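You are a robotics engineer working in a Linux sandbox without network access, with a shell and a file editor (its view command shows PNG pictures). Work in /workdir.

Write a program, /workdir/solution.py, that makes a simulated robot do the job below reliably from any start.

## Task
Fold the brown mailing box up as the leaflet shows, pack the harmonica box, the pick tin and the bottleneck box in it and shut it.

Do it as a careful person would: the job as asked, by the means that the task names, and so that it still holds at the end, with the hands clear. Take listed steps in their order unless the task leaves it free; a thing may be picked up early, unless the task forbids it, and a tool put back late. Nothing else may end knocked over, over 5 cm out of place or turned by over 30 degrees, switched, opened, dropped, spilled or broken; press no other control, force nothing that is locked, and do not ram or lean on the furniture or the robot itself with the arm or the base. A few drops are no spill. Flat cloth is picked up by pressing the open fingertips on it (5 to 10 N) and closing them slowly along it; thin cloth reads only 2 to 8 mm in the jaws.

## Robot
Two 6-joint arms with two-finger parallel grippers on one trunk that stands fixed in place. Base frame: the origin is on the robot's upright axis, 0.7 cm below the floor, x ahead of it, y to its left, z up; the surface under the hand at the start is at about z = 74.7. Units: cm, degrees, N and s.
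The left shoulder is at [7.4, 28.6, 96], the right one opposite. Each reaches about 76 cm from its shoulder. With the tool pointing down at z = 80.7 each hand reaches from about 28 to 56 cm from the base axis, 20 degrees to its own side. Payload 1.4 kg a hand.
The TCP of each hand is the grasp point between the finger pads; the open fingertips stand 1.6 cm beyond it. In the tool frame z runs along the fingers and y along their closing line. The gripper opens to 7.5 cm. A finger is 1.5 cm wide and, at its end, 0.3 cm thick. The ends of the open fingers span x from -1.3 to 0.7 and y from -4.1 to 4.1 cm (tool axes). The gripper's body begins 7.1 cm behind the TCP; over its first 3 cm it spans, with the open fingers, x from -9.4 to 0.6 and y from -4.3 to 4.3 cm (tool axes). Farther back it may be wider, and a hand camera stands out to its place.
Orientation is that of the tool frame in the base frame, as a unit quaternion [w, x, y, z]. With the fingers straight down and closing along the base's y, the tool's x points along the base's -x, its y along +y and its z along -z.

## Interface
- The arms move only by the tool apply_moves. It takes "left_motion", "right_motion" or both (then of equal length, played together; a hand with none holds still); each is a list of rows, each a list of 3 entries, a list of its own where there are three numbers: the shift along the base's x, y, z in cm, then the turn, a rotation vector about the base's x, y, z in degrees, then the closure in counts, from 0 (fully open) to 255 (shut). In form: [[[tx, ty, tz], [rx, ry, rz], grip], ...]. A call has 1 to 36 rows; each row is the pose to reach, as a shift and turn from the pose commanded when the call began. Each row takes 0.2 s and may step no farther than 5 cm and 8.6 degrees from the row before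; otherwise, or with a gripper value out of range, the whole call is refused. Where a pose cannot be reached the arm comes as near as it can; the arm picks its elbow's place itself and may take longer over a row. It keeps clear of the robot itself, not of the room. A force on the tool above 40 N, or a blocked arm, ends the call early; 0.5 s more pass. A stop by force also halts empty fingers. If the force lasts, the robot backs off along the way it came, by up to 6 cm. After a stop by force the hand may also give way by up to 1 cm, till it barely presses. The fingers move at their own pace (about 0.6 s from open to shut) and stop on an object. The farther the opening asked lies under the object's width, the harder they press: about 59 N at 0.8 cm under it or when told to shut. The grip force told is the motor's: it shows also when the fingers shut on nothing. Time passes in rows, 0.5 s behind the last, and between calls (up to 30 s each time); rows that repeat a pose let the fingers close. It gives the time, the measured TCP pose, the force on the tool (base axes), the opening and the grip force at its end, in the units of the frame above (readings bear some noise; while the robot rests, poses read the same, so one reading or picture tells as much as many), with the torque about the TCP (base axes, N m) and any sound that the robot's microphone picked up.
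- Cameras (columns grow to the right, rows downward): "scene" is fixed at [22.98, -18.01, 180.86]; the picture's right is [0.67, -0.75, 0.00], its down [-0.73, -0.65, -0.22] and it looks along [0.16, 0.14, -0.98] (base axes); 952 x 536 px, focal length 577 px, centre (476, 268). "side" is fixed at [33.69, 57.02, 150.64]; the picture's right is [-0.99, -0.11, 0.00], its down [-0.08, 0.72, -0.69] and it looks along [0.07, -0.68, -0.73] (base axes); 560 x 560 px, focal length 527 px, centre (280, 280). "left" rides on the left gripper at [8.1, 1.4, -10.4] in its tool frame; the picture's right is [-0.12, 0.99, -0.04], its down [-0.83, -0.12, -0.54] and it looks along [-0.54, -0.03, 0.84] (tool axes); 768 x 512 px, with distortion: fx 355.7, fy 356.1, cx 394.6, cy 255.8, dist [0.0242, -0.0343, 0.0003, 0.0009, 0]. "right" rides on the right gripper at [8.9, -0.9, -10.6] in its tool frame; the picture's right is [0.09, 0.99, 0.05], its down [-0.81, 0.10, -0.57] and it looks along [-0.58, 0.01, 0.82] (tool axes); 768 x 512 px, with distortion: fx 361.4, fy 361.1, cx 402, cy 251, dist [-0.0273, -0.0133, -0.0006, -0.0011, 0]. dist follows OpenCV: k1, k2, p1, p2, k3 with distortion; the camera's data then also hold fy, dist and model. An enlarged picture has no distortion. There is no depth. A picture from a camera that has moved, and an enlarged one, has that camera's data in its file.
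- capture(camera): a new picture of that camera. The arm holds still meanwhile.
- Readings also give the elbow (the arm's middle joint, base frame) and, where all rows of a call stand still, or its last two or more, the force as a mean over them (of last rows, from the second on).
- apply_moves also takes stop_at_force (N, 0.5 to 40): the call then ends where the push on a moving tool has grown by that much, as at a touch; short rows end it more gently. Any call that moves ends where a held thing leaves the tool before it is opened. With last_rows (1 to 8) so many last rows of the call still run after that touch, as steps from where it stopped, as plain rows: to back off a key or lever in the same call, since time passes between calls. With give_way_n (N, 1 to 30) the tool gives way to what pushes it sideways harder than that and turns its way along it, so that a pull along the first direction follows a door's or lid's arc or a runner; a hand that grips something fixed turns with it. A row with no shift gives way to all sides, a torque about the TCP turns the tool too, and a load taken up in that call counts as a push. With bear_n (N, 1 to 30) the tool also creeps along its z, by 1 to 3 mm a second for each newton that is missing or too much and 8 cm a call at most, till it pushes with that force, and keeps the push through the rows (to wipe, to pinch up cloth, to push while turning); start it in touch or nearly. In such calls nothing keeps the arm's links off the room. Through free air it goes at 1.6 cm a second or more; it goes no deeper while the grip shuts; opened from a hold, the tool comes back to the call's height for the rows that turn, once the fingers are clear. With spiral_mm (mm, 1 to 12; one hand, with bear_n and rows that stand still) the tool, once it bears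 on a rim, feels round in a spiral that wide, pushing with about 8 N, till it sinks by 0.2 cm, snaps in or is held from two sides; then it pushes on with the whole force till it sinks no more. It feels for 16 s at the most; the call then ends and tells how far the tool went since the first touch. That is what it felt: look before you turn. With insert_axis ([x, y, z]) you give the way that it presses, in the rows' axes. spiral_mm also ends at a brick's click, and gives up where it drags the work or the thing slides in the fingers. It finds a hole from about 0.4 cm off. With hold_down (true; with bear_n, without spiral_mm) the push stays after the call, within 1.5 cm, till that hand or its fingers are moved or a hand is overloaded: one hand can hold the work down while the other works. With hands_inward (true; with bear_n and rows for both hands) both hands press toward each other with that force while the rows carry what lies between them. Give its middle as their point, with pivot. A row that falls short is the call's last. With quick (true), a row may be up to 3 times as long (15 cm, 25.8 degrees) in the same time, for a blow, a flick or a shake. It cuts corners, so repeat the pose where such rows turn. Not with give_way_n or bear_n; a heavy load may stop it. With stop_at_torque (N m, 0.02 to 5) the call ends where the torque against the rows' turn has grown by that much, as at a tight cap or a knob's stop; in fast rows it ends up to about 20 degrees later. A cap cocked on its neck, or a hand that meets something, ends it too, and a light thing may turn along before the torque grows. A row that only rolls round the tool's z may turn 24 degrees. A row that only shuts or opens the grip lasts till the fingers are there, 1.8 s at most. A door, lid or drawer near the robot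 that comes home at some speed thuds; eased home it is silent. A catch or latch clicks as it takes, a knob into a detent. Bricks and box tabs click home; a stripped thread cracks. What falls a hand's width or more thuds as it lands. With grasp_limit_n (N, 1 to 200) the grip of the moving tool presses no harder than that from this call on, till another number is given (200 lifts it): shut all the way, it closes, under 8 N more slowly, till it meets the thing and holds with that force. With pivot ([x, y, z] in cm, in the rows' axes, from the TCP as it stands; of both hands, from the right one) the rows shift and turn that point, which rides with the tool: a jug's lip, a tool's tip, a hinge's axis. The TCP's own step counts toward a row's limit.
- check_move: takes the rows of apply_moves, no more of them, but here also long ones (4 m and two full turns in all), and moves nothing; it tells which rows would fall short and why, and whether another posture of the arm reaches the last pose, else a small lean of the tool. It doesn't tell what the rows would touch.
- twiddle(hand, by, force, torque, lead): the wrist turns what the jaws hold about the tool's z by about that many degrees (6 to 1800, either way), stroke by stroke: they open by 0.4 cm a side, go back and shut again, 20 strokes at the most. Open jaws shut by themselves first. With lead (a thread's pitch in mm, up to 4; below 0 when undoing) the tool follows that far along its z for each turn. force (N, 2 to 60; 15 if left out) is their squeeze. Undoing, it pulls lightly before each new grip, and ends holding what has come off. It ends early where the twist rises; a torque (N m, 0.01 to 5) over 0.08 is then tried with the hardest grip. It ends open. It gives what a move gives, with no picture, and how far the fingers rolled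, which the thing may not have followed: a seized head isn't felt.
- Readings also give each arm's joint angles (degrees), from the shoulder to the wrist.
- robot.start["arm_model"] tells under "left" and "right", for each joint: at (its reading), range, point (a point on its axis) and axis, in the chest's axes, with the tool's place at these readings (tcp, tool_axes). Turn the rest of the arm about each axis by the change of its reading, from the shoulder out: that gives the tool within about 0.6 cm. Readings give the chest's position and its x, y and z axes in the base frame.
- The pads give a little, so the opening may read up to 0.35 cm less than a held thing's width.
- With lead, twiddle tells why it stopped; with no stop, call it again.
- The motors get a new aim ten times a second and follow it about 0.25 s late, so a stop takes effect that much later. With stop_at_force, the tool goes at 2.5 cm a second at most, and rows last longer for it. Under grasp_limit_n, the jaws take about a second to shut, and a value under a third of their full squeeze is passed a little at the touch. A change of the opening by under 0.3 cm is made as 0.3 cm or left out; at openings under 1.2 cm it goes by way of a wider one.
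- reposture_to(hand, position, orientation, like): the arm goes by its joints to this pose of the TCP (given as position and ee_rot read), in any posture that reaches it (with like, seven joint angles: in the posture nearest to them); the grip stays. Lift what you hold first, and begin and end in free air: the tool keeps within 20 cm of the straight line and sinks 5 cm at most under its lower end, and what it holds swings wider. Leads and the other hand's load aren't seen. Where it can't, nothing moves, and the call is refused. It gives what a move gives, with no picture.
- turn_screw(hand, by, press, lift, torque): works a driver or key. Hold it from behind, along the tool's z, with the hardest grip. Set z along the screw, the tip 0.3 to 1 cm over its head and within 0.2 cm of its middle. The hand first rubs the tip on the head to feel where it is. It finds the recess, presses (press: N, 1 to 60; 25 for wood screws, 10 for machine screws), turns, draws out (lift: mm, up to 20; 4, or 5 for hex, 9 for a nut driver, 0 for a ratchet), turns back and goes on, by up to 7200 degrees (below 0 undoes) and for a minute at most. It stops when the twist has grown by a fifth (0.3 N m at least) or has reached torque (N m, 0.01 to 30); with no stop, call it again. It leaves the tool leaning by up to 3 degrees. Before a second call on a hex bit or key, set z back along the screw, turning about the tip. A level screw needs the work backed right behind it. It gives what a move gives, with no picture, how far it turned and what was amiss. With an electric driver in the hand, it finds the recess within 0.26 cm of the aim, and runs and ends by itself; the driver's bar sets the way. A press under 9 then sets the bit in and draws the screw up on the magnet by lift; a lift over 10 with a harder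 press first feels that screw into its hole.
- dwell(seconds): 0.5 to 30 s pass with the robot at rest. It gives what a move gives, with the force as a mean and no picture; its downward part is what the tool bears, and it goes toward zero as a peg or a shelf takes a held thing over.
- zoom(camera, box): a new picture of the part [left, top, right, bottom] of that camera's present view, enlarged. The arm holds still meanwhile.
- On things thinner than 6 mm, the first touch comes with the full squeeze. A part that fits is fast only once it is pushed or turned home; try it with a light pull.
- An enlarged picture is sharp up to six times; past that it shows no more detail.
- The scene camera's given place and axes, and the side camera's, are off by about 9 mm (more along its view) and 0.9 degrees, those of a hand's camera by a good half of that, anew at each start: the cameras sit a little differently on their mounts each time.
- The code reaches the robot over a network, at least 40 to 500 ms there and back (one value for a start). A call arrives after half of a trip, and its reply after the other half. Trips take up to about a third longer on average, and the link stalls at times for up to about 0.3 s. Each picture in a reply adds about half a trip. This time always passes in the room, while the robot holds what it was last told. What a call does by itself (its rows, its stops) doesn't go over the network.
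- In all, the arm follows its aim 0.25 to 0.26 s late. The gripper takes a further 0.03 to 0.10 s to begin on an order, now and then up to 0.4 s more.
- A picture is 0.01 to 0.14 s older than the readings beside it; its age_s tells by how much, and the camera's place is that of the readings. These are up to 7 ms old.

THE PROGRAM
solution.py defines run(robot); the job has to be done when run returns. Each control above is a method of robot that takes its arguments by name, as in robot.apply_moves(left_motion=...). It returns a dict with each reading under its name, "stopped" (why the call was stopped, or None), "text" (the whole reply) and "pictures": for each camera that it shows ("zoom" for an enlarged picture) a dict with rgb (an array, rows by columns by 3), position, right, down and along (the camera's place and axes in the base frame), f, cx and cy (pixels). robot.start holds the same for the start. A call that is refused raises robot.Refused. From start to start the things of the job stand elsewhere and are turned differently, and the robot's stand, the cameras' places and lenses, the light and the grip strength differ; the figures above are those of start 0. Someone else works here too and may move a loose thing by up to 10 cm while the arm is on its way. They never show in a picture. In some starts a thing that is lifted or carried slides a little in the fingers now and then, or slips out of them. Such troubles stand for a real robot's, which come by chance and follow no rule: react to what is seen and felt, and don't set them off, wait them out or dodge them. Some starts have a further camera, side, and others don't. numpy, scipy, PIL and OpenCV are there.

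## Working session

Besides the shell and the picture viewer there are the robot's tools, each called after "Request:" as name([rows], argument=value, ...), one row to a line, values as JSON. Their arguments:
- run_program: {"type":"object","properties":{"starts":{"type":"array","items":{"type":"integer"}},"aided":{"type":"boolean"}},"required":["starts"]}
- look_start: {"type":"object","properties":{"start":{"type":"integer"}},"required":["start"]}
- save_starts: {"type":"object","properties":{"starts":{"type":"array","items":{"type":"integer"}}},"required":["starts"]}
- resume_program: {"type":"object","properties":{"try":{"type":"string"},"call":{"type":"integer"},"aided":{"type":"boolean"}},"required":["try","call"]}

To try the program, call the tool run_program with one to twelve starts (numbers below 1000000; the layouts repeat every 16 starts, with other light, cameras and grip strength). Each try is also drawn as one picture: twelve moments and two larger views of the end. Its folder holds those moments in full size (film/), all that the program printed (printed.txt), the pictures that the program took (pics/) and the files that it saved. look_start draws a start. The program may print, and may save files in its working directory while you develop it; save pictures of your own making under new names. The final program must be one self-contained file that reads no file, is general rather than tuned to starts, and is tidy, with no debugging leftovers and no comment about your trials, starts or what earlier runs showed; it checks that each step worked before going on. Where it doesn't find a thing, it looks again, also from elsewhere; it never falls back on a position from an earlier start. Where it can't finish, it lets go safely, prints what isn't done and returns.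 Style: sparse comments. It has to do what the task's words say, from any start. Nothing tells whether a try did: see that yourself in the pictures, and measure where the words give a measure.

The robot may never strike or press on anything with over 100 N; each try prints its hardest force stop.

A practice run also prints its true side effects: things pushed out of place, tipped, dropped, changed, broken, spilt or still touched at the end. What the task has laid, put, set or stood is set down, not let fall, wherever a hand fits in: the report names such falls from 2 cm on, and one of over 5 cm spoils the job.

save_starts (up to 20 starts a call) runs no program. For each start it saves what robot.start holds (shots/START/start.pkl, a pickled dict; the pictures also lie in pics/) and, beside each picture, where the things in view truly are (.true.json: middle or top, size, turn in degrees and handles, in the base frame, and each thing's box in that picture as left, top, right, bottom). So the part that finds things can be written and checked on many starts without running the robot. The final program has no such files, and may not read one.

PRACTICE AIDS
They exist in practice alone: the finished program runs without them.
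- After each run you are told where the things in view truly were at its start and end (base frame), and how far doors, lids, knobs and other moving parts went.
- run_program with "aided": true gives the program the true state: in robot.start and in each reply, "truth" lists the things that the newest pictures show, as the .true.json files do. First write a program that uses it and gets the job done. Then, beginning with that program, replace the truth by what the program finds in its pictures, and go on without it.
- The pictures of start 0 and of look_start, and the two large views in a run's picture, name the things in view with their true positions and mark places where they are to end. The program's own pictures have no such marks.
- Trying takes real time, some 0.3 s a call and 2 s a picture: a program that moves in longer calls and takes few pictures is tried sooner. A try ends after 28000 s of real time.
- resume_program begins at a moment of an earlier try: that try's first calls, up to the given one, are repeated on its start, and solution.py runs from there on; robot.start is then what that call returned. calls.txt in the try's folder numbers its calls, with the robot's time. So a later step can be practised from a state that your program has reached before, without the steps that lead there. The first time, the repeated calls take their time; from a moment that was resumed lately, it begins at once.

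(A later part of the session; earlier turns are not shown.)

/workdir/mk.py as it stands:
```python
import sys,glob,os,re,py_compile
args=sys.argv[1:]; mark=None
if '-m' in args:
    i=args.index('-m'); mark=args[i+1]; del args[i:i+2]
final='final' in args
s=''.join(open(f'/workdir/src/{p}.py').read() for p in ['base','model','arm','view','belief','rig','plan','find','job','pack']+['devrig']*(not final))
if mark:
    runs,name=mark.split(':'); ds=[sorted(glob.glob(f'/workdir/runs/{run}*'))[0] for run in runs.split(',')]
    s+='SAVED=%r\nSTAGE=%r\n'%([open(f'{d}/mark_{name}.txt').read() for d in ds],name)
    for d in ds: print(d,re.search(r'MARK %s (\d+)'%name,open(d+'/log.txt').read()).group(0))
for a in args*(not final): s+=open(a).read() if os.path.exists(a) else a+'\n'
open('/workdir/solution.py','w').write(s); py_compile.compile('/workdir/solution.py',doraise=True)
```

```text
start 216: the program ran to its end; ended at 1200 s after 587 calls; force stops 0; side effects: none; picture: runs/108_start216/film.png
truly, at the start (base frame, cm): brown mailing box middle [30.0, 8.8, 73.8], turned 169.0 degrees; harmonica box middle [55.1, -11.5, 75.9], turned -164.0 degrees; brown mailing box inside top [30.0, 8.6, 73.9], turned 169.0 degrees; pick tin middle [58.2, -19.2, 75.6], turned -130.0 degrees; bottleneck box middle [56.3, -27.4, 76.2], turned 127.0 degrees; teal band t-shirt middle [27.1, -55.1, 76.8], its own corners (two of the hem, then the upper outer ends) [[19.2, -55.4, 73.8], [26.4, -54.7, 73.8], [31.8, -65.1, 73.8], [21.8, -47.3, 73.8]], the middle of its top edge [35.4, -57.5, 74.1], 20% lying open; brown mailing box left side middle [41.0, 6.7, 73.8], turned to 0.0 degrees (shut 90.0, open 0.0); brown mailing box front wall middle [32.2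, 20.3, 73.8], turned to -0.0 degrees (shut 90.0, open 0.0); brown mailing box back wall middle [27.8, -2.7, 73.8], turned to -0.0 degrees (shut 90.0, open 0.0); brown mailing box left front ear middle [43.2, 18.2, 73.8], turned to -0.0 degrees (shut 90.0, open 0.0); brown mailing box right side middle [19.0, 10.9, 73.8], turned to 0.0 degrees (shut 90.0, open 0.0); brown mailing box wall top middle [32.8, 23.2, 73.8], turned to -0.0 degrees (shut 90.0, open 0.0); brown mailing box left back ear middle [38.8, -4.8, 73.8], turned to 0.0 degrees (shut 90.0, open 0.0); brown mailing box inner wall middle [33.3, 26.0, 73.8], turned to 0.0 degrees (shut 90.0, open 0.0); brown mailing box right front ear middle [21.2, 22.5, 73.8], turned to -0.0 degrees (shut 90.0, open 0.0); brown mailing box right back ear middle [16.8, -0.5, 73.8], turned to 0.0 degrees (shut 90.0, open 0.0)
truly, at the end (base frame, cm): brown mailing box middle [41.3, 7.4, 73.8], turned 166.0 degrees; harmonica box middle [42.2, 11.6, 75.2], turned 166.0 degrees; brown mailing box inside top [41.2, 7.3, 73.9], turned 166.0 degrees; pick tin middle [44.6, 4.1, 75.0], turned -173.0 degrees; bottleneck box middle [37.5, 5.3, 75.5], turned 136.0 degrees; teal band t-shirt middle [27.1, -55.1, 76.8], its own corners (two of the hem, then the upper outer ends) [[19.2, -55.4, 73.8], [26.4, -54.7, 73.8], [31.8, -65.1, 73.8], [21.8, -47.3, 73.8]], the middle of its top edge [35.4, -57.5, 74.1], 20% lying open; folded teal t-shirt middle [53.7, -55.6, 76.6]; folded teal t-shirt middle [53.0, -55.2, 74.6]
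truly, parts that move: brown mailing box left side turns from 90 (shut) to 0 (open) degrees: 0 at the start, 0 to 141.5 on the way, 89.6 at the end; brown mailing box front wall turns from 90 (shut) to 0 (open) degrees: -0 at the start, -0 to 93.4 on the way, 89.5 at the end; brown mailing box back wall turns from 90 (shut) to 0 (open) degrees: -0 at the start, -2.5 to 90.5 on the way, 87.7 at the end; brown mailing box left front ear turns from 90 (shut) to 0 (open) degrees: -0 at the start, -14.5 to 131.3 on the way, 89.6 at the end; brown mailing box right side turns from 90 (shut) to 0 (open) degrees: 0 at the start, 0 to 140.6 on the way, 89.6 at the end; brown mailing box wall top turns from 90 (shut) to 0 (open) degrees: -0 at the start, -0 to 97.4 on the way, 80.2 at the end; brown mailing box left back ear turns from 90 (shut) to 0 (open) degrees: 0 at the start, -14.5 to 151.8 on the way, 89.9 at the end; brown mailing box inner wall turns from 90 (shut) to 0 (open) degrees: 0 at the start, 0 to 106.8 on the way, 98.9 at the end

start 218: the program ran to its end; ended at 1092 s after 580 calls; force stops 0; side effects: none; picture: runs/108_start218/film.png
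truly, at the start (base frame, cm): brown mailing box middle [38.5, 14.1, 74.4], turned 164.0 degrees; harmonica box middle [59.8, -23.0, 76.4], turned -25.0 degrees; brown mailing box inside top [38.5, 14.0, 74.6], turned 164.0 degrees; pick tin middle [61.7, -15.2, 76.3], turned 22.0 degrees; bottleneck box middle [68.2, -9.4, 76.6], turned 163.0 degrees; brown mailing box lid middle [32.4, -7.9, 74.4], turned to 0.0 degrees (shut 90.0, open 0.0); brown mailing box lid flap middle [29.5, -18.3, 74.4], turned to 0.0 degrees (shut 90.0, open 0.0); brown mailing box right lid wing middle [22.4, -5.5, 74.4], turned to 0.0 degrees (shut 90.0, open 0.0); brown mailing box left lid wing middle [42.1, -11.0, 74.4], turned to 0.0 degrees (shut 90.0, open 0.0); brown mailing box back wall middle [35.4, 2.8, 74.4], turned to -0.0 degrees (shut 90.0, open 0.0); brown mailing box right back ear middle [24.6, 5.9, 74.4], turned to 0.0 degrees (shut 90.0, open 0.0); brown mailing box right side middle [27.7, 17.2, 74.4], turned to 0.0 degrees (shut 90.0, open 0.0); brown mailing box left back ear middle [46.2, -0.1, 74.4], turned to 0.0 degrees (shut 90.0, open 0.0); brown mailing box right front ear middle [30.9, 28.5, 74.4], turned to -0.0 degrees (shut 90.0, open 0.0); brown mailing box front wall middle [41.7, 25.4, 74.4], turned to -0.0 degrees (shut 90.0, open 0.0); brown mailing box left side middle [49.3, 11.1, 74.4], turned to 0.0 degrees (shut 90.0, open 0.0)
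truly, at the end (base frame, cm): brown mailing box middle [40.4, 3.5, 74.4], turned 164.0 degrees; harmonica box middle [41.4, 7.1, 75.8], turned -16.0 degrees; brown mailing box inside top [40.4, 3.3, 74.6], turned 164.0 degrees; pick tin middle [35.5, 2.3, 75.7], turned 127.0 degrees; bottleneck box middle [42.7, 0.4, 76.0], turned 44.0 degrees; teal band t-shirt middle [30.7, -48.8, 77.4], its own corners (two of the hem, then the upper outer ends) [[22.8, -48.4, 74.4], [30.1, -48.4, 74.4], [34.4, -59.2, 74.4], [26.2, -40.6, 74.4]], the middle of its top edge [38.8, -52.1, 74.8], 20% lying open
truly, parts that move: brown mailing box lid turns from 90 (shut) to 0 (open) degrees: 0 at the start, -1.2 to 94.5 on the way, 94.5 at the end; brown mailing box lid flap turns from 90 (shut) to 0 (open) degrees: 0 at the start, 0 to 106.4 on the way, 85.3 at the end; brown mailing box right lid wing turns from 90 (shut) to 0 (open) degrees: 0 at the start, 0 to 157.5 on the way, 93.2 at the end; brown mailing box left lid wing turns from 90 (shut) to 0 (open) degrees: 0 at the start, 0 to 160.1 on the way, 94.9 at the end; brown mailing box back wall turns from 90 (shut) to 0 (open) degrees: -0 at the start, -2.5 to 90.5 on the way, 87.7 at the end; brown mailing box right back ear turns from 90 (shut) to 0 (open) degrees: 0 at the start, -11.5 to 151 on the way, 89.8 at the end; brown mailing box right side turns from 90 (shut) to 0 (open) degrees: 0 at the start, 0 to 140.1 on the way, 89.6 at the end; brown mailing box left back ear turns from 90 (shut) to 0 (open) degrees: 0 at the start, -27.9 to 151.4 on the way, 89.8 at the end

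start 219: the program ran to its end; ended at 1186 s after 601 calls; force stops 0; side effects: none; picture: runs/108_start219/film.png
truly, at the start (base frame, cm): brown mailing box middle [25.0, 19.3, 74.4], turned -179.0 degrees; harmonica box middle [56.7, 9.6, 76.5], turned 158.0 degrees; brown mailing box inside top [25.0, 19.1, 74.5], turned -179.0 degrees; pick tin middle [55.8, 4.0, 76.3], turned -140.0 degrees; bottleneck box middle [52.3, -3.9, 76.8], turned 149.0 degrees; teal band t-shirt middle [31.3, -43.9, 77.4], its own corners (two of the hem, then the upper outer ends) [[23.5, -45.3, 74.4], [30.6, -43.6, 74.4], [37.4, -53.1, 74.4], [25.0, -36.9, 74.4]], the middle of its top edge [39.9, -45.1, 74.7], 20% lying open; brown mailing box left side middle [36.2, 19.6, 74.4], turned to 0.0 degrees (shut 90.0, open 0.0); brown mailing box left front ear middle [35.9, 31.3, 74.4], turned to -0.0 degrees (shut 90.0, open 0.0); brown mailing box front wall middle [24.7, 31.0, 74.4], turned to -0.0 degrees (shut 90.0, open 0.0); brown mailing box wall top middle [24.6, 33.9, 74.4], turned to -0.0 degrees (shut 90.0, open 0.0); brown mailing box inner wall middle [24.6, 36.7, 74.4], turned to 0.0 degrees (shut 90.0, open 0.0); brown mailing box left back ear middle [36.5, 7.9, 74.4], turned to 0.0 degrees (shut 90.0, open 0.0); brown mailing box back wall middle [25.3, 7.6, 74.4], turned to -0.0 degrees (shut 90.0, open 0.0); brown mailing box right side middle [13.8, 19.0, 74.4], turned to 0.0 degrees (shut 90.0, open 0.0); brown mailing box right back ear middle [14.1, 7.3, 74.4], turned to 0.0 degrees (shut 90.0, open 0.0); folded teal t-shirt middle [56.8, -41.1, 77.2]
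truly, at the end (base frame, cm): brown mailing box middle [39.3, 3.3, 74.4], turned 172.0 degrees; harmonica box middle [38.4, -0.2, 75.9], turned 173.0 degrees; brown mailing box inside top [39.3, 3.2, 74.5], turned 172.0 degrees; pick tin middle [35.5, 6.5, 75.7], turned -119.0 degrees; bottleneck box middle [42.7, 5.7, 76.1], turned 52.0 degrees; teal band t-shirt middle [31.3, -43.9, 77.5], its own corners (two of the hem, then the upper outer ends) [[23.5, -45.3, 74.4], [30.6, -43.6, 74.4], [37.4, -53.1, 74.4], [25.0, -36.9, 74.4]], the middle of its top edge [39.9, -45.1, 74.7], 20% lying open
truly, parts that move: brown mailing box left side turns from 90 (shut) to 0 (open) degrees: 0 at the start, 0 to 144.6 on the way, 89.6 at the end; brown mailing box left front ear turns from 90 (shut) to 0 (open) degrees: -0 at the start, -23.4 to 131.6 on the way, 89.6 at the end; brown mailing box front wall turns from 90 (shut) to 0 (open) degrees: -0 at the start, -0 to 93.1 on the way, 89.5 at the end; brown mailing box wall top turns from 90 (shut) to 0 (open) degrees: -0 at the start, -0 to 97.3 on the way, 80.6 at the end; brown mailing box inner wall turns from 90 (shut) to 0 (open) degrees: 0 at the start, 0 to 108 on the way, 98.5 at the end; brown mailing box left back ear turns from 90 (shut) to 0 (open) degrees: 0 at the start, -23.4 to 152 on the way, 89.5 at the end; brown mailing box back wall turns from 90 (shut) to 0 (open) degrees: -0 at the start, -2.4 to 90.5 on the way, 87.7 at the end; brown mailing box right side turns from 90 (shut) to 0 (open) degrees: 0 at the start, 0 to 142 on the way, 89.6 at the end

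start 222: the program ran to its end; ended at 1092 s after 559 calls; force stops 0; side effects: none; picture: runs/108_start222/film.png
truly, at the start (base frame, cm): brown mailing box middle [41.0, 12.0, 74.0], turned 137.0 degrees; harmonica box middle [60.7, -0.9, 76.1], turned 42.0 degrees; brown mailing box inside top [40.9, 11.9, 74.2], turned 137.0 degrees; pick tin middle [64.0, -6.7, 75.9], turned -154.0 degrees; bottleneck box middle [70.3, -10.8, 76.3], turned -91.0 degrees; brown mailing box left lid wing middle [32.5, -11.9, 74.0], turned to 0.0 degrees (shut 90.0, open 0.0); brown mailing box lid middle [25.3, -4.6, 74.0], turned to -0.0 degrees (shut 90.0, open 0.0); brown mailing box left back ear middle [41.1, -4.1, 74.0], turned to 0.0 degrees (shut 90.0, open 0.0); brown mailing box lid flap middle [17.9, -12.4, 74.0], turned to -0.0 degrees (shut 90.0, open 0.0); brown mailing box back wall middle [33.0, 3.5, 74.0], turned to -0.0 degrees (shut 90.0, open 0.0); brown mailing box right lid wing middle [17.6, 2.1, 74.0], turned to 0.0 degrees (shut 90.0, open 0.0); brown mailing box right side middle [32.9, 19.7, 74.0], turned to 0.0 degrees (shut 90.0, open 0.0); brown mailing box right back ear middle [24.9, 11.3, 74.0], turned to 0.0 degrees (shut 90.0, open 0.0); brown mailing box left side middle [49.2, 4.3, 74.0], turned to -0.0 degrees (shut 90.0, open 0.0); brown mailing box right front ear middle [41.0, 28.3, 74.0], turned to -0.0 degrees (shut 90.0, open 0.0); brown mailing box front wall middle [49.1, 20.6, 74.0], turned to -0.0 degrees (shut 90.0, open 0.0)
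truly, at the end (base frame, cm): brown mailing box middle [39.4, 6.0, 74.0], turned 173.0 degrees; harmonica box middle [39.3, 1.7, 75.5], turned -6.0 degrees; brown mailing box inside top [39.3, 5.8, 74.2], turned 173.0 degrees; pick tin middle [35.8, 8.7, 75.2], turned 168.0 degrees; bottleneck box middle [43.0, 9.0, 75.6], turned -98.0 degrees; teal band t-shirt middle [43.1, -50.0, 77.0], its own corners (two of the hem, then the upper outer ends) [[35.3, -51.2, 74.0], [42.4, -49.7, 74.0], [49.0, -59.3, 74.0], [37.0, -42.8, 74.0]], the middle of its top edge [51.7, -51.4, 74.4], 20% lying open
truly, parts that move: brown mailing box left lid wing turns from 90 (shut) to 0 (open) degrees: 0 at the start, 0 to 161.3 on the way, 95.7 at the end; brown mailing box lid turns from 90 (shut) to 0 (open) degrees: -0 at the start, -1 to 94.5 on the way, 94.5 at the end; brown mailing box left back ear turns from 90 (shut) to 0 (open) degrees: 0 at the start, -14.6 to 151.6 on the way, 89.8 at the end; brown mailing box lid flap turns from 90 (shut) to 0 (open) degrees: -0 at the start, -0 to 106.3 on the way, 85.3 at the end; brown mailing box back wall turns from 90 (shut) to 0 (open) degrees: -0 at the start, -2.4 to 90.5 on the way, 87.7 at the end; brown mailing box right lid wing turns from 90 (shut) to 0 (open) degrees: 0 at the start, 0 to 155.6 on the way, 92.1 at the end; brown mailing box right side turns from 90 (shut) to 0 (open) degrees: 0 at the start, 0 to 140.5 on the way, 89.6 at the end; brown mailing box right back ear turns from 90 (shut) to 0 (open) degrees: 0 at the start, -12.3 to 150.1 on the way, 89.9 at the end

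start 223: the program ran to its end; ended at 1170 s after 563 calls; force stops 1, the hardest at 40 N; side effects: none; picture: runs/108_start223/film.png
truly, at the start (base frame, cm): brown mailing box middle [28.7, 8.4, 74.3], turned 176.0 degrees; harmonica box middle [53.8, -2.1, 76.3], turned -169.0 degrees; brown mailing box inside top [28.7, 8.2, 74.4], turned 176.0 degrees; pick tin middle [56.7, -7.8, 76.2], turned -61.0 degrees; bottleneck box middle [57.7, -16.8, 76.6], turned 84.0 degrees; brown mailing box lid middle [27.1, -14.5, 74.3], turned to 0.0 degrees (shut 90.0, open 0.0); brown mailing box left lid wing middle [37.2, -15.5, 74.3], turned to 0.0 degrees (shut 90.0, open 0.0); brown mailing box left side middle [39.9, 7.6, 74.3], turned to 0.0 degrees (shut 90.0, open 0.0); brown mailing box back wall middle [27.9, -3.3, 74.3], turned to -0.0 degrees (shut 90.0, open 0.0); brown mailing box front wall middle [29.5, 20.1, 74.3], turned to -0.0 degrees (shut 90.0, open 0.0); brown mailing box left back ear middle [39.1, -4.0, 74.3], turned to 0.0 degrees (shut 90.0, open 0.0); brown mailing box left front ear middle [40.7, 19.3, 74.3], turned to -0.0 degrees (shut 90.0, open 0.0); brown mailing box wall top middle [29.7, 23.0, 74.3], turned to -0.0 degrees (shut 90.0, open 0.0); brown mailing box right lid wing middle [16.9, -14.1, 74.3], turned to 0.0 degrees (shut 90.0, open 0.0); brown mailing box lid flap middle [26.3, -25.2, 74.3], turned to 0.0 degrees (shut 90.0, open 0.0); brown mailing box right side middle [17.5, 9.2, 74.3], turned to 0.0 degrees (shut 90.0, open 0.0)
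truly, at the end (base frame, cm): brown mailing box middle [38.0, 2.1, 74.3], turned 178.0 degrees; harmonica box middle [38.5, -2.5, 75.7], turned 178.0 degrees; brown mailing box inside top [38.0, 1.9, 74.4], turned 178.0 degrees; pick tin middle [33.9, 4.3, 75.6], turned -122.0 degrees; bottleneck box middle [41.2, 4.8, 76.0], turned 60.0 degrees; teal band t-shirt middle [28.4, -49.9, 77.3], its own corners (two of the hem, then the upper outer ends) [[20.5, -50.4, 74.3], [27.7, -49.5, 74.3], [33.4, -59.7, 74.2], [22.9, -42.2, 74.2]], the middle of its top edge [36.8, -52.1, 74.6], 20% lying open; folded teal t-shirt middle [54.2, -58.8, 77.1]
truly, parts that move: brown mailing box lid turns from 90 (shut) to 0 (open) degrees: 0 at the start, -1.6 to 94.5 on the way, 94.5 at the end; brown mailing box left lid wing turns from 90 (shut) to 0 (open) degrees: 0 at the start, 0 to 160.3 on the way, 95.1 at the end; brown mailing box left side turns from 90 (shut) to 0 (open) degrees: 0 at the start, 0 to 142 on the way, 89.6 at the end; brown mailing box back wall turns from 90 (shut) to 0 (open) degrees: -0 at the start, -2.5 to 90.5 on the way, 87.7 at the end; brown mailing box front wall turns from 90 (shut) to 0 (open) degrees: -0 at the start, -0 to 93.5 on the way, 89.5 at the end; brown mailing box left back ear turns from 90 (shut) to 0 (open) degrees: 0 at the start, -16.4 to 151.1 on the way, 89.9 at the end; brown mailing box left front ear turns from 90 (shut) to 0 (open) degrees: -0 at the start, -16.5 to 131.6 on the way, 89.6 at the end; brown mailing box wall top turns from 90 (shut) to 0 (open) degrees: -0 at the start, -0 to 98 on the way, 80.4 at the end
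```

```bash
cd /workdir && python3 mk.py final && python3 lint.py && wc solution.py && ls && ./an 108 | tail -80
```

```text
longest [134, 136, 136, 137, 137, 137, 138, 138] 0
["        print('Not done: %s (%s).' % (', '.join(name for name, _ in todo), trouble))"]
['# Blank frame: origin under the middle of the floor, x across, y toward the lid, z up.', "# A hand's place is always that of the middle between its fingertips.", '# A cut is darker than the face beside it, unless it looks up; then either of its borders may show.']
  2260  13718 111787 solution.py
__pycache__
an
at.py
cold.py
dd
dev.py
dry.py
e.py
e1.py
e2.py
e3.py
e4.py
e5.py
e6.py
e7.py
e8.py
e9.py
e_.py
ed.py
ends.py
exp
fmap.py
lg
lint.py
ll
mk.py
mk.sh
mv.py
old
pics
pics.py
pk.py
pp
probe.py
py
refit.py
runs
sh.py
shots
solution.py
src
start0
t1.py
t10.py
t11.py
t12.py
t13.py
t14.py
t15.py
t16.py
t17.py
t18.py
t19.py
t2.py
t20.py
t21.py
t22.py
t23.py
t24.py
t25.py
t26.py
t27.py
t28.py
t29.py
t3.py
t4.py
t5.py
t6.py
t7.py
t8.py
t9.py
tmp
tools.py
u.py
== 108_start208
[581] shut: BE+=90 B=88 L=94 FL=85

== 108_start210
[544] shut: ERR(-0.9 -0.4 +0.1 -0) B=88 L=94 FL=85

== 108_start211
[38] spot bott sc+si LOST
[513] spot bott sc+si LOST
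!! [526] pack harm row 5 (right hand): the held thing left the tool
[641] shut: ERR(-0.9 -0.3 +0.1 -1) B=88 L=94 FL=85
 2 stand_up FL:;
== 108_start212
[544] shut: ERR(-1.2 -0.4 +0.1 -1) B=88 L=94 FL=85

== 108_start213
!! [257] roll_front row 2 (right hand): the held thing left the tool
[602] shut: ERR(-0.6 -0.9 +0.2 -1) B=88 L=94 FL=85
 2 overbend W+:;
== 108_start214
[588] shut: B=88 L=94 FL=85

== 108_start215
!! [257] roll_front row 2 (left hand): the held thing left the tool
[550] shut: ERR(-0.9 -0.2 +0.3 -1) B=88 L=94 FL=85

== 108_start216
[583] shut: ERR(-1.7 +0.4 +0.3 +0) B=88 L=94 FL=85

== 108_start218
[576] shut: B=88 L=94 FL=85

== 108_start219
!! [471] pack harm row 4 (left hand): the held thing left the tool
MISHAP pack pick the pick tin has moved
[597] shut: B=88 L=94 FL=85

== 108_start222
[499] spot bott sc+si+ri [ 61.8 -14.2  75. ] err [-1.  -0.2  1.1] -4 TILT14
[502] spot bott ri+sc [ 61.6 -14.6  75. ] err [-1.2 -0.6  1.1] -2 TILT14
[555] shut: ERR(-0.7 -0.1 +0.2 -0) BE+=90 B=88 L=94 FL=85

== 108_start223
!! [115] stand_up S+ row 3 (left hand):  40 N 
MISHAP stand_up S+ the left hand was stopped
!! [411] stand_up W+ right hand  row 2 (row 2: the arm would meet the other arm; short by 0.5 cm and 0.0 degre
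!! [415] overbend W+ right hand  row 1 (row 1: the arm would meet the other arm; short by 1.5 cm and 0.0 degre
!! [418] overbend W+ right hand  row 1 (row 1: the arm would meet the other arm; short by 1.1 cm and 0.0 degre
!! [419] overbend W+ right hand  row 1 (row 1: the arm would meet the other arm; short by 1.2 cm and 0.0 degre
[559] shut: B=88 L=94 FL=85
 2 stand_up S+:;
```

```bash
cd /workdir && cp solution.py old/final_109.py && rm -rf old/src_109 && cp -r src old/src_109 && grep -n "truth\|open(\|pickle\|print(" solution.py; ls runs | grep -c start48; df -h . | tail -1
```

```text
2259:        print('Not done: %s (%s).' % (', '.join(name for name, _ in todo), trouble))
0
/dev/vda        252G  9.2G   72G  12% /
```

Request:
run_program(starts=[4800,4801,4802,4803,4804,4805,4806,4807,4808,4809,4810,4811])

```text
start 4800: the program ran to its end; ended at 1110 s after 526 calls; force stops 0; side effects: none; picture: runs/109_start4800/film.png
truly, at the start (base frame, cm): brown mailing box middle [34.9, 9.4, 74.8], turned 156.0 degrees; harmonica box middle [46.2, -37.3, 76.8], turned 163.0 degrees; brown mailing box inside top [34.8, 9.3, 75.0], turned 156.0 degrees; pick tin middle [47.4, -28.8, 76.6], turned -151.0 degrees; bottleneck box middle [53.7, -25.1, 77.2], turned 112.0 degrees; brown mailing box back wall middle [30.0, -1.2, 74.8], turned to -0.0 degrees (shut 90.0, open 0.0); brown mailing box right back ear middle [19.8, 3.4, 74.8], turned to 0.0 degrees (shut 90.0, open 0.0); brown mailing box right side middle [24.7, 14.1, 74.8], turned to 0.0 degrees (shut 90.0, open 0.0); brown mailing box lid middle [25.4, -11.4, 74.8], turned to 0.0 degrees (shut 90.0, open 0.0); brown mailing box right lid wing middle [16.0, -7.5, 74.8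], turned to 0.0 degrees (shut 90.0, open 0.0); brown mailing box left back ear middle [40.2, -5.8, 74.8], turned to 0.0 degrees (shut 90.0, open 0.0); brown mailing box left side middle [45.1, 4.8, 74.8], turned to 0.0 degrees (shut 90.0, open 0.0); brown mailing box left lid wing middle [34.5, -16.0, 74.8], turned to 0.0 degrees (shut 90.0, open 0.0); brown mailing box lid flap middle [20.9, -21.2, 74.8], turned to 0.0 degrees (shut 90.0, open 0.0); brown mailing box front wall middle [39.7, 20.1, 74.8], turned to -0.0 degrees (shut 90.0, open 0.0); brown mailing box right front ear middle [29.5, 24.8, 74.8], turned to -0.0 degrees (shut 90.0, open 0.0)
truly, at the end (base frame, cm): brown mailing box middle [42.4, 6.1, 74.8], turned 165.0 degrees; harmonica box middle [40.9, 1.9, 76.2], turned 165.0 degrees; brown mailing box inside top [42.3, 6.0, 75.0], turned 165.0 degrees; pick tin middle [38.8, 9.3, 76.0], turned -166.0 degrees; bottleneck box middle [45.7, 7.6, 76.6], turned -165.0 degrees; teal band t-shirt middle [22.8, -57.7, 77.9], its own corners (two of the hem, then the upper outer ends) [[14.9, -57.2, 74.8], [22.2, -57.3, 74.8], [26.5, -68.1, 74.8], [18.3, -49.4, 74.8]], the middle of its top edge [30.8, -61.0, 75.2], 20% lying open; folded teal t-shirt middle [52.1, -64.8, 77.6]; folded teal t-shirt middle [51.8, -64.0, 75.7]
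truly, parts that move: brown mailing box back wall turns from 90 (shut) to 0 (open) degrees: -0 at the start, -2.4 to 90.5 on the way, 87.7 at the end; brown mailing box right back ear turns from 90 (shut) to 0 (open) degrees: 0 at the start, -11.2 to 150.9 on the way, 89.9 at the end; brown mailing box right side turns from 90 (shut) to 0 (open) degrees: 0 at the start, 0 to 140 on the way, 89.6 at the end; brown mailing box lid turns from 90 (shut) to 0 (open) degrees: 0 at the start, -1.4 to 94.5 on the way, 94.5 at the end; brown mailing box right lid wing turns from 90 (shut) to 0 (open) degrees: 0 at the start, 0 to 151.5 on the way, 89.8 at the end; brown mailing box left back ear turns from 90 (shut) to 0 (open) degrees: 0 at the start, -24.7 to 151.8 on the way, 89.8 at the end; brown mailing box left side turns from 90 (shut) to 0 (open) degrees: 0 at the start, 0 to 145.1 on the way, 89.6 at the end; brown mailing box left lid wing turns from 90 (shut) to 0 (open) degrees: 0 at the start, 0 to 160.1 on the way, 94.6 at the end

start 4801: the program ran to its end; ended at 1220 s after 577 calls; force stops 0; side effects: none; picture: runs/109_start4801/film.png
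truly, at the start (base frame, cm): brown mailing box middle [27.0, 15.4, 73.3], turned 173.0 degrees; harmonica box middle [60.0, 7.0, 75.3], turned 164.0 degrees; brown mailing box inside top [27.0, 15.2, 73.5], turned 173.0 degrees; pick tin middle [57.8, -3.5, 75.2], turned -91.0 degrees; bottleneck box middle [52.2, -9.3, 75.6], turned 9.0 degrees; teal band t-shirt middle [32.1, -49.1, 76.3], its own corners (two of the hem, then the upper outer ends) [[24.3, -50.4, 73.3], [31.4, -48.8, 73.3], [38.2, -58.3, 73.3], [25.8, -42.1, 73.3]], the middle of its top edge [40.7, -50.3, 73.7], 20% lying open; brown mailing box front wall middle [28.5, 27.0, 73.3], turned to -0.0 degrees (shut 90.0, open 0.0); brown mailing box left front ear middle [39.6, 25.6, 73.3], turned to -0.0 degrees (shut 90.0, open 0.0); brown mailing box wall top middle [28.9, 29.9, 73.3], turned to -0.0 degrees (shut 90.0, open 0.0); brown mailing box left side middle [38.2, 13.9, 73.3], turned to 0.0 degrees (shut 90.0, open 0.0); brown mailing box inner wall middle [29.3, 32.7, 73.3], turned to 0.0 degrees (shut 90.0, open 0.0); brown mailing box right front ear middle [17.4, 28.4, 73.3], turned to -0.0 degrees (shut 90.0, open 0.0); brown mailing box right side middle [15.9, 16.8, 73.3], turned to 0.0 degrees (shut 90.0, open 0.0); brown mailing box back wall middle [25.6, 3.7, 73.3], turned to -0.0 degrees (shut 90.0, open 0.0); brown mailing box left back ear middle [36.7, 2.4, 73.3], turned to 0.0 degrees (shut 90.0, open 0.0); brown mailing box lid flap middle [22.8, -18.0, 73.3], turned to 0.0 degrees (shut 90.0, open 0.0)
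truly, at the end (base frame, cm): brown mailing box middle [37.9, 2.4, 73.3], turned 174.0 degrees; harmonica box middle [33.4, 2.3, 74.7], turned 85.0 degrees; brown mailing box inside top [37.8, 2.2, 73.5], turned 174.0 degrees; pick tin middle [39.8, -2.3, 74.6], turned -155.0 degrees; bottleneck box middle [40.7, 5.1, 75.0], turned 84.0 degrees; teal band t-shirt middle [32.1, -49.1, 76.3], its own corners (two of the hem, then the upper outer ends) [[24.3, -50.4, 73.3], [31.4, -48.8, 73.3], [38.2, -58.3, 73.3], [25.8, -42.1, 73.3]], the middle of its top edge [40.7, -50.3, 73.7], 20% lying open
truly, parts that move: brown mailing box front wall turns from 90 (shut) to 0 (open) degrees: -0 at the start, -0 to 93.8 on the way, 89.5 at the end; brown mailing box left front ear turns from 90 (shut) to 0 (open) degrees: -0 at the start, -13.6 to 131.4 on the way, 89.6 at the end; brown mailing box wall top turns from 90 (shut) to 0 (open) degrees: -0 at the start, -0 to 98.1 on the way, 80.3 at the end; brown mailing box left side turns from 90 (shut) to 0 (open) degrees: 0 at the start, 0 to 141.1 on the way, 89.6 at the end; brown mailing box inner wall turns from 90 (shut) to 0 (open) degrees: 0 at the start, 0 to 107.9 on the way, 98.8 at the end; brown mailing box right front ear turns from 90 (shut) to 0 (open) degrees: -0 at the start, -3.7 to 130.9 on the way, 89.6 at the end; brown mailing box right side turns from 90 (shut) to 0 (open) degrees: 0 at the start, 0 to 136.3 on the way, 89.6 at the end; brown mailing box back wall turns from 90 (shut) to 0 (open) degrees: -0 at the start, -2.5 to 90.5 on the way, 87.7 at the end

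start 4802: the program ran to its end; ended at 1140 s after 558 calls; force stops 0; side effects: none; picture: runs/109_start4802/film.png
truly, at the start (base frame, cm): brown mailing box middle [32.9, 20.6, 74.8], turned -165.0 degrees; harmonica box middle [59.7, 8.8, 76.8], turned 21.0 degrees; brown mailing box inside top [33.0, 20.4, 74.9], turned -165.0 degrees; pick tin middle [63.7, 0.7, 76.5], turned 126.0 degrees; bottleneck box middle [61.3, -7.8, 77.0], turned -57.0 degrees; brown mailing box right lid wing middle [29.0, -4.5, 74.8], turned to 0.0 degrees (shut 90.0, open 0.0); brown mailing box front wall middle [30.0, 31.9, 74.8], turned to -0.0 degrees (shut 90.0, open 0.0); brown mailing box lid middle [38.7, -1.6, 74.8], turned to 0.0 degrees (shut 90.0, open 0.0); brown mailing box lid flap middle [41.5, -12.0, 74.8], turned to 0.0 degrees (shut 90.0, open 0.0); brown mailing box wall top middle [29.2, 34.7, 74.8], turned to -0.0 degrees (shut 90.0, open 0.0); brown mailing box right side middle [22.1, 17.8, 74.8], turned to 0.0 degrees (shut 90.0, open 0.0); brown mailing box right front ear middle [19.1, 29.1, 74.8], turned to -0.0 degrees (shut 90.0, open 0.0); brown mailing box inner wall middle [28.5, 37.5, 74.8], turned to 0.0 degrees (shut 90.0, open 0.0); brown mailing box left side middle [43.8, 23.4, 74.8], turned to 0.0 degrees (shut 90.0, open 0.0); brown mailing box left front ear middle [40.8, 34.8, 74.8], turned to -0.0 degrees (shut 90.0, open 0.0); brown mailing box right back ear middle [25.1, 6.5, 74.8], turned to 0.0 degrees (shut 90.0, open 0.0)
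truly, at the end (base frame, cm): brown mailing box middle [39.5, 8.9, 74.8], turned 176.0 degrees; harmonica box middle [39.2, 4.4, 76.3], turned -5.0 degrees; brown mailing box inside top [39.5, 8.7, 74.9], turned 176.0 degrees; pick tin middle [35.4, 10.9, 76.0], turned 61.0 degrees; bottleneck box middle [43.1, 11.4, 76.5], turned -5.0 degrees; teal band t-shirt middle [38.9, -41.6, 77.8], its own corners (two of the hem, then the upper outer ends) [[31.1, -43.0, 74.8], [38.1, -41.3, 74.8], [44.9, -50.8, 74.7], [32.5, -34.6, 74.7]], the middle of its top edge [47.4, -42.8, 75.1], 20% lying open
truly, parts that move: brown mailing box right lid wing turns from 90 (shut) to 0 (open) degrees: 0 at the start, 0 to 157.8 on the way, 93.3 at the end; brown mailing box front wall turns from 90 (shut) to 0 (open) degrees: -0 at the start, -0 to 93.4 on the way, 89.6 at the end; brown mailing box lid turns from 90 (shut) to 0 (open) degrees: 0 at the start, -1 to 94.5 on the way, 94.5 at the end; brown mailing box lid flap turns from 90 (shut) to 0 (open) degrees: 0 at the start, 0 to 106.4 on the way, 85.3 at the end; brown mailing box wall top turns from 90 (shut) to 0 (open) degrees: -0 at the start, -0 to 97.1 on the way, 79.2 at the end; brown mailing box right side turns from 90 (shut) to 0 (open) degrees: 0 at the start, 0 to 139.2 on the way, 89.6 at the end; brown mailing box right front ear turns from 90 (shut) to 0 (open) degrees: -0 at the start, -9.5 to 131 on the way, 89.6 at the end; brown mailing box inner wall turns from 90 (shut) to 0 (open) degrees: 0 at the start, 0 to 110 on the way, 99.9 at the end

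start 4803: the program ran to its end; ended at 1289 s after 630 calls; force stops 0; side effects: none; picture: runs/109_start4803/film.png
truly, at the start (base frame, cm): brown mailing box middle [27.4, 21.3, 73.4], turned -179.0 degrees; harmonica box middle [50.4, -8.1, 75.3], turned 7.0 degrees; brown mailing box inside top [27.4, 21.1, 73.6], turned -179.0 degrees; pick tin middle [50.8, 0.4, 75.4], turned 170.0 degrees; bottleneck box middle [52.4, 7.9, 75.6], turned 130.0 degrees; teal band t-shirt middle [27.7, -44.7, 76.4], its own corners (two of the hem, then the upper outer ends) [[19.8, -45.3, 73.4], [27.0, -44.3, 73.4], [32.8, -54.4, 73.4], [22.0, -37.1, 73.4]], the middle of its top edge [36.1, -46.7, 73.8], 20% lying open; folded teal t-shirt middle [53.8, -47.1, 76.2]; folded teal t-shirt middle [53.6, -46.3, 74.2]; brown mailing box left side middle [38.6, 21.4, 73.4], turned to 0.0 degrees (shut 90.0, open 0.0); brown mailing box front wall middle [27.2, 33.0, 73.4], turned to -0.0 degrees (shut 90.0, open 0.0); brown mailing box left front ear middle [38.4, 33.2, 73.4], turned to -0.0 degrees (shut 90.0, open 0.0); brown mailing box wall top middle [27.2, 35.9, 73.4], turned to -0.0 degrees (shut 90.0, open 0.0); brown mailing box back wall middle [27.5, 9.5, 73.4], turned to -0.0 degrees (shut 90.0, open 0.0); brown mailing box left back ear middle [38.7, 9.7, 73.4], turned to 0.0 degrees (shut 90.0, open 0.0); brown mailing box inner wall middle [27.1, 38.7, 73.4], turned to 0.0 degrees (shut 90.0, open 0.0); brown mailing box right side middle [16.1, 21.1, 73.4], turned to 0.0 degrees (shut 90.0, open 0.0)
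truly, at the end (base frame, cm): brown mailing box middle [34.2, -3.2, 73.4], turned 4.0 degrees; harmonica box middle [38.2, -3.3, 74.7], turned 93.0 degrees; brown mailing box inside top [34.2, -3.0, 73.6], turned 4.0 degrees; pick tin middle [31.9, -7.6, 74.7], turned 54.0 degrees; bottleneck box middle [30.8, 0.0, 75.0], turned 34.0 degrees; teal band t-shirt middle [27.7, -44.7, 76.4], its own corners (two of the hem, then the upper outer ends) [[19.8, -45.3, 73.4], [27.0, -44.3, 73.4], [32.8, -54.4, 73.4], [22.0, -37.1, 73.4]], the middle of its top edge [36.1, -46.7, 73.8], 20% lying open; folded teal t-shirt middle [53.8, -47.1, 76.2]; folded teal t-shirt middle [53.6, -46.3, 74.2]
truly, parts that move: brown mailing box left side turns from 90 (shut) to 0 (open) degrees: 0 at the start, 0 to 141.2 on the way, 89.6 at the end; brown mailing box front wall turns from 90 (shut) to 0 (open) degrees: -0 at the start, -0.1 to 93.7 on the way, 89.5 at the end; brown mailing box left front ear turns from 90 (shut) to 0 (open) degrees: -0 at the start, -13.7 to 131.6 on the way, 89.6 at the end; brown mailing box wall top turns from 90 (shut) to 0 (open) degrees: -0 at the start, -0 to 97.3 on the way, 80 at the end; brown mailing box back wall turns from 90 (shut) to 0 (open) degrees: -0 at the start, -2.4 to 90.5 on the way, 87.7 at the end; brown mailing box left back ear turns from 90 (shut) to 0 (open) degrees: 0 at the start, -13.7 to 151.5 on the way, 89.9 at the end; brown mailing box inner wall turns from 90 (shut) to 0 (open) degrees: 0 at the start, 0 to 109.3 on the way, 99.1 at the end; brown mailing box right side turns from 90 (shut) to 0 (open) degrees: 0 at the start, 0 to 138.1 on the way, 89.6 at the end

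start 4804: the program ran to its end; ended at 1025 s after 512 calls; force stops 0; side effects: none; picture: runs/109_start4804/film.png
truly, at the start (base frame, cm): brown mailing box middle [43.3, 5.6, 73.6], turned -5.0 degrees; harmonica box middle [54.2, -22.6, 75.6], turned -37.0 degrees; brown mailing box inside top [43.3, 5.8, 73.8], turned -5.0 degrees; pick tin middle [53.0, -32.1, 75.4], turned 121.0 degrees; bottleneck box middle [48.2, -37.4, 75.8], turned 154.0 degrees; brown mailing box left side middle [32.1, 6.5, 73.6], turned to 0.0 degrees (shut 90.0, open 0.0); brown mailing box left front ear middle [31.1, -5.2, 73.6], turned to -0.0 degrees (shut 90.0, open 0.0); teal band t-shirt middle [25.5, -53.4, 76.6], its own corners (two of the hem, then the upper outer ends) [[17.6, -53.0, 73.6], [24.9, -52.9, 73.6], [29.4, -63.7, 73.6], [20.9, -45.1, 73.6]], the middle of its top edge [33.6, -56.5, 74.0], 20% lying open; brown mailing box left back ear middle [33.1, 18.2, 73.6], turned to 0.0 degrees (shut 90.0, open 0.0); brown mailing box front wall middle [42.3, -6.1, 73.6], turned to -0.0 degrees (shut 90.0, open 0.0); brown mailing box wall top middle [42.1, -8.9, 73.6], turned to -0.0 degrees (shut 90.0, open 0.0); brown mailing box back wall middle [44.2, 17.3, 73.6], turned to -0.0 degrees (shut 90.0, open 0.0); brown mailing box inner wall middle [41.8, -11.8, 73.6], turned to -0.0 degrees (shut 90.0, open 0.0); brown mailing box left lid wing middle [35.0, 29.6, 73.6], turned to 0.0 degrees (shut 90.0, open 0.0); brown mailing box right side middle [54.4, 4.7, 73.6], turned to 0.0 degrees (shut 90.0, open 0.0); brown mailing box right front ear middle [53.5, -7.0, 73.6], turned to -0.0 degrees (shut 90.0, open 0.0)
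truly, at the end (base frame, cm): brown mailing box middle [40.5, -2.5, 73.6], turned -5.0 degrees; harmonica box middle [40.3, 1.6, 75.1], turned -4.0 degrees; brown mailing box inside top [40.5, -2.3, 73.8], turned -5.0 degrees; pick tin middle [35.8, -4.8, 74.9], turned 27.0 degrees; teal band t-shirt middle [25.5, -53.4, 76.6], its own corners (two of the hem, then the upper outer ends) [[17.6, -53.0, 73.6], [24.9, -52.9, 73.6], [29.4, -63.7, 73.6], [20.9, -45.1, 73.6]], the middle of its top edge [33.6, -56.5, 74.0], 20% lying open; folded teal t-shirt middle [54.7, -59.4, 76.4]; folded teal t-shirt middle [53.8, -59.3, 74.4]
truly, parts that move: brown mailing box left side turns from 90 (shut) to 0 (open) degrees: 0 at the start, 0 to 139.4 on the way, 89.6 at the end; brown mailing box left front ear turns from 90 (shut) to 0 (open) degrees: -0 at the start, -9.9 to 130.2 on the way, 89.6 at the end; brown mailing box left back ear turns from 90 (shut) to 0 (open) degrees: 0 at the start, -9.9 to 151.6 on the way, 89.9 at the end; brown mailing box front wall turns from 90 (shut) to 0 (open) degrees: -0 at the start, -0 to 93.7 on the way, 89.5 at the end; brown mailing box wall top turns from 90 (shut) to 0 (open) degrees: -0 at the start, -0 to 97.4 on the way, 79.6 at the end; brown mailing box back wall turns from 90 (shut) to 0 (open) degrees: -0 at the start, -2.5 to 90.5 on the way, 87.7 at the end; brown mailing box inner wall turns from 90 (shut) to 0 (open) degrees: -0 at the start, -0 to 109.4 on the way, 99.4 at the end; brown mailing box left lid wing turns from 90 (shut) to 0 (open) degrees: 0 at the start, 0 to 155.8 on the way, 92.2 at the end

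start 4805: the program ran to its end; ended at 1131 s after 592 calls; force stops 0; side effects: none; picture: runs/109_start4805/film.png
truly, at the start (base frame, cm): brown mailing box middle [45.8, 26.3, 73.3], turned 28.0 degrees; harmonica box middle [64.6, 2.2, 75.2], turned 137.0 degrees; brown mailing box inside top [45.8, 26.5, 73.5], turned 28.0 degrees; pick tin middle [61.9, -6.6, 75.1], turned -110.0 degrees; bottleneck box middle [54.8, -8.4, 75.6], turned 73.0 degrees; teal band t-shirt middle [44.8, -38.9, 76.3], its own corners (two of the hem, then the upper outer ends) [[37.0, -40.1, 73.3], [44.1, -38.6, 73.3], [50.6, -48.3, 73.3], [38.7, -31.7, 73.3]], the middle of its top edge [53.4, -40.5, 73.7], 20% lying open; brown mailing box left side middle [36.0, 21.0, 73.3], turned to 0.0 degrees (shut 90.0, open 0.0); brown mailing box left back ear middle [30.5, 31.3, 73.3], turned to 0.0 degrees (shut 90.0, open 0.0); brown mailing box left front ear middle [41.5, 10.7, 73.3], turned to -0.0 degrees (shut 90.0, open 0.0); brown mailing box back wall middle [40.3, 36.7, 73.3], turned to -0.0 degrees (shut 90.0, open 0.0); brown mailing box front wall middle [51.4, 16.0, 73.3], turned to -0.0 degrees (shut 90.0, open 0.0); brown mailing box left lid wing middle [25.9, 42.0, 73.3], turned to 0.0 degrees (shut 90.0, open 0.0); brown mailing box wall top middle [52.7, 13.5, 73.3], turned to -0.0 degrees (shut 90.0, open 0.0); brown mailing box inner wall middle [54.1, 10.9, 73.3], turned to -0.0 degrees (shut 90.0, open 0.0); brown mailing box lid middle [35.0, 46.6, 73.3], turned to 0.0 degrees (shut 90.0, open 0.0); brown mailing box right side middle [55.7, 31.6, 73.3], turned to 0.0 degrees (shut 90.0, open 0.0)
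truly, at the end (base frame, cm): brown mailing box middle [37.0, -2.6, 73.3], turned -4.0 degrees; harmonica box middle [37.4, 2.1, 74.6], turned 175.0 degrees; brown mailing box inside top [37.0, -2.4, 73.5], turned -4.0 degrees; pick tin middle [40.6, -5.3, 74.5], turned -84.0 degrees; bottleneck box middle [33.2, -5.3, 75.0], turned 86.0 degrees; teal band t-shirt middle [44.8, -38.9, 76.3], its own corners (two of the hem, then the upper outer ends) [[37.0, -40.1, 73.3], [44.1, -38.6, 73.3], [50.6, -48.3, 73.3], [38.7, -31.7, 73.3]], the middle of its top edge [53.4, -40.5, 73.7], 20% lying open
truly, parts that move: brown mailing box left side turns from 90 (shut) to 0 (open) degrees: 0 at the start, 0 to 139.3 on the way, 89.6 at the end; brown mailing box left back ear turns from 90 (shut) to 0 (open) degrees: 0 at the start, -9.8 to 151.5 on the way, 89.9 at the end; brown mailing box left front ear turns from 90 (shut) to 0 (open) degrees: -0 at the start, -9.9 to 130.7 on the way, 89.6 at the end; brown mailing box back wall turns from 90 (shut) to 0 (open) degrees: -0 at the start, -2.4 to 90.5 on the way, 87.7 at the end; brown mailing box front wall turns from 90 (shut) to 0 (open) degrees: -0 at the start, -0 to 93.2 on the way, 89.5 at the end; brown mailing box left lid wing turns from 90 (shut) to 0 (open) degrees: 0 at the start, 0 to 155.7 on the way, 91 at the end; brown mailing box wall top turns from 90 (shut) to 0 (open) degrees: -0 at the start, -0 to 97.3 on the way, 80.2 at the end; brown mailing box inner wall turns from 90 (shut) to 0 (open) degrees: -0 at the start, -0 to 109 on the way, 98.9 at the end

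start 4806: the program ran to its end; ended at 1161 s after 551 calls; force stops 0; side effects: none; picture: runs/109_start4806/film.png
truly, at the start (base frame, cm): brown mailing box middle [41.5, 11.0, 75.0], turned 147.0 degrees; harmonica box middle [71.6, -26.1, 77.0], turned -93.0 degrees; brown mailing box inside top [41.4, 10.8, 75.1], turned 147.0 degrees; pick tin middle [65.6, -30.9, 76.9], turned -159.0 degrees; bottleneck box middle [57.6, -28.3, 77.2], turned -118.0 degrees; teal band t-shirt middle [32.2, -49.1, 78.0], its own corners (two of the hem, then the upper outer ends) [[24.3, -48.6, 75.0], [31.6, -48.7, 75.0], [36.0, -59.5, 74.9], [27.7, -40.8, 74.9]], the middle of its top edge [40.3, -52.3, 75.3], 20% lying open; brown mailing box right back ear middle [25.8, 7.4, 75.0], turned to 0.0 degrees (shut 90.0, open 0.0); brown mailing box back wall middle [35.1, 1.2, 75.0], turned to -0.0 degrees (shut 90.0, open 0.0); brown mailing box right lid wing middle [20.2, -2.8, 75.0], turned to 0.0 degrees (shut 90.0, open 0.0); brown mailing box lid middle [28.9, -8.2, 75.0], turned to -0.0 degrees (shut 90.0, open 0.0); brown mailing box right side middle [32.2, 17.2, 75.0], turned to 0.0 degrees (shut 90.0, open 0.0); brown mailing box left back ear middle [44.5, -4.9, 75.0], turned to 0.0 degrees (shut 90.0, open 0.0); brown mailing box left lid wing middle [37.2, -14.1, 75.0], turned to 0.0 degrees (shut 90.0, open 0.0); brown mailing box lid flap middle [23.0, -17.1, 75.0], turned to 0.0 degrees (shut 90.0, open 0.0); brown mailing box left side middle [50.9, 4.8, 75.0], turned to -0.0 degrees (shut 90.0, open 0.0); brown mailing box right front ear middle [38.6, 27.0, 75.0], turned to -0.0 degrees (shut 90.0, open 0.0)
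truly, at the end (base frame, cm): brown mailing box middle [38.1, 5.2, 75.0], turned 177.0 degrees; harmonica box middle [38.4, 0.8, 76.3], turned 177.0 degrees; brown mailing box inside top [38.1, 5.0, 75.1], turned 177.0 degrees; pick tin middle [33.7, 8.0, 76.3], turned -72.0 degrees; bottleneck box middle [41.7, 7.7, 76.6], turned 177.0 degrees; teal band t-shirt middle [32.2, -49.1, 78.0], its own corners (two of the hem, then the upper outer ends) [[24.3, -48.6, 75.0], [31.6, -48.7, 75.0], [36.0, -59.5, 74.9], [27.7, -40.8, 74.9]], the middle of its top edge [40.3, -52.3, 75.3], 20% lying open
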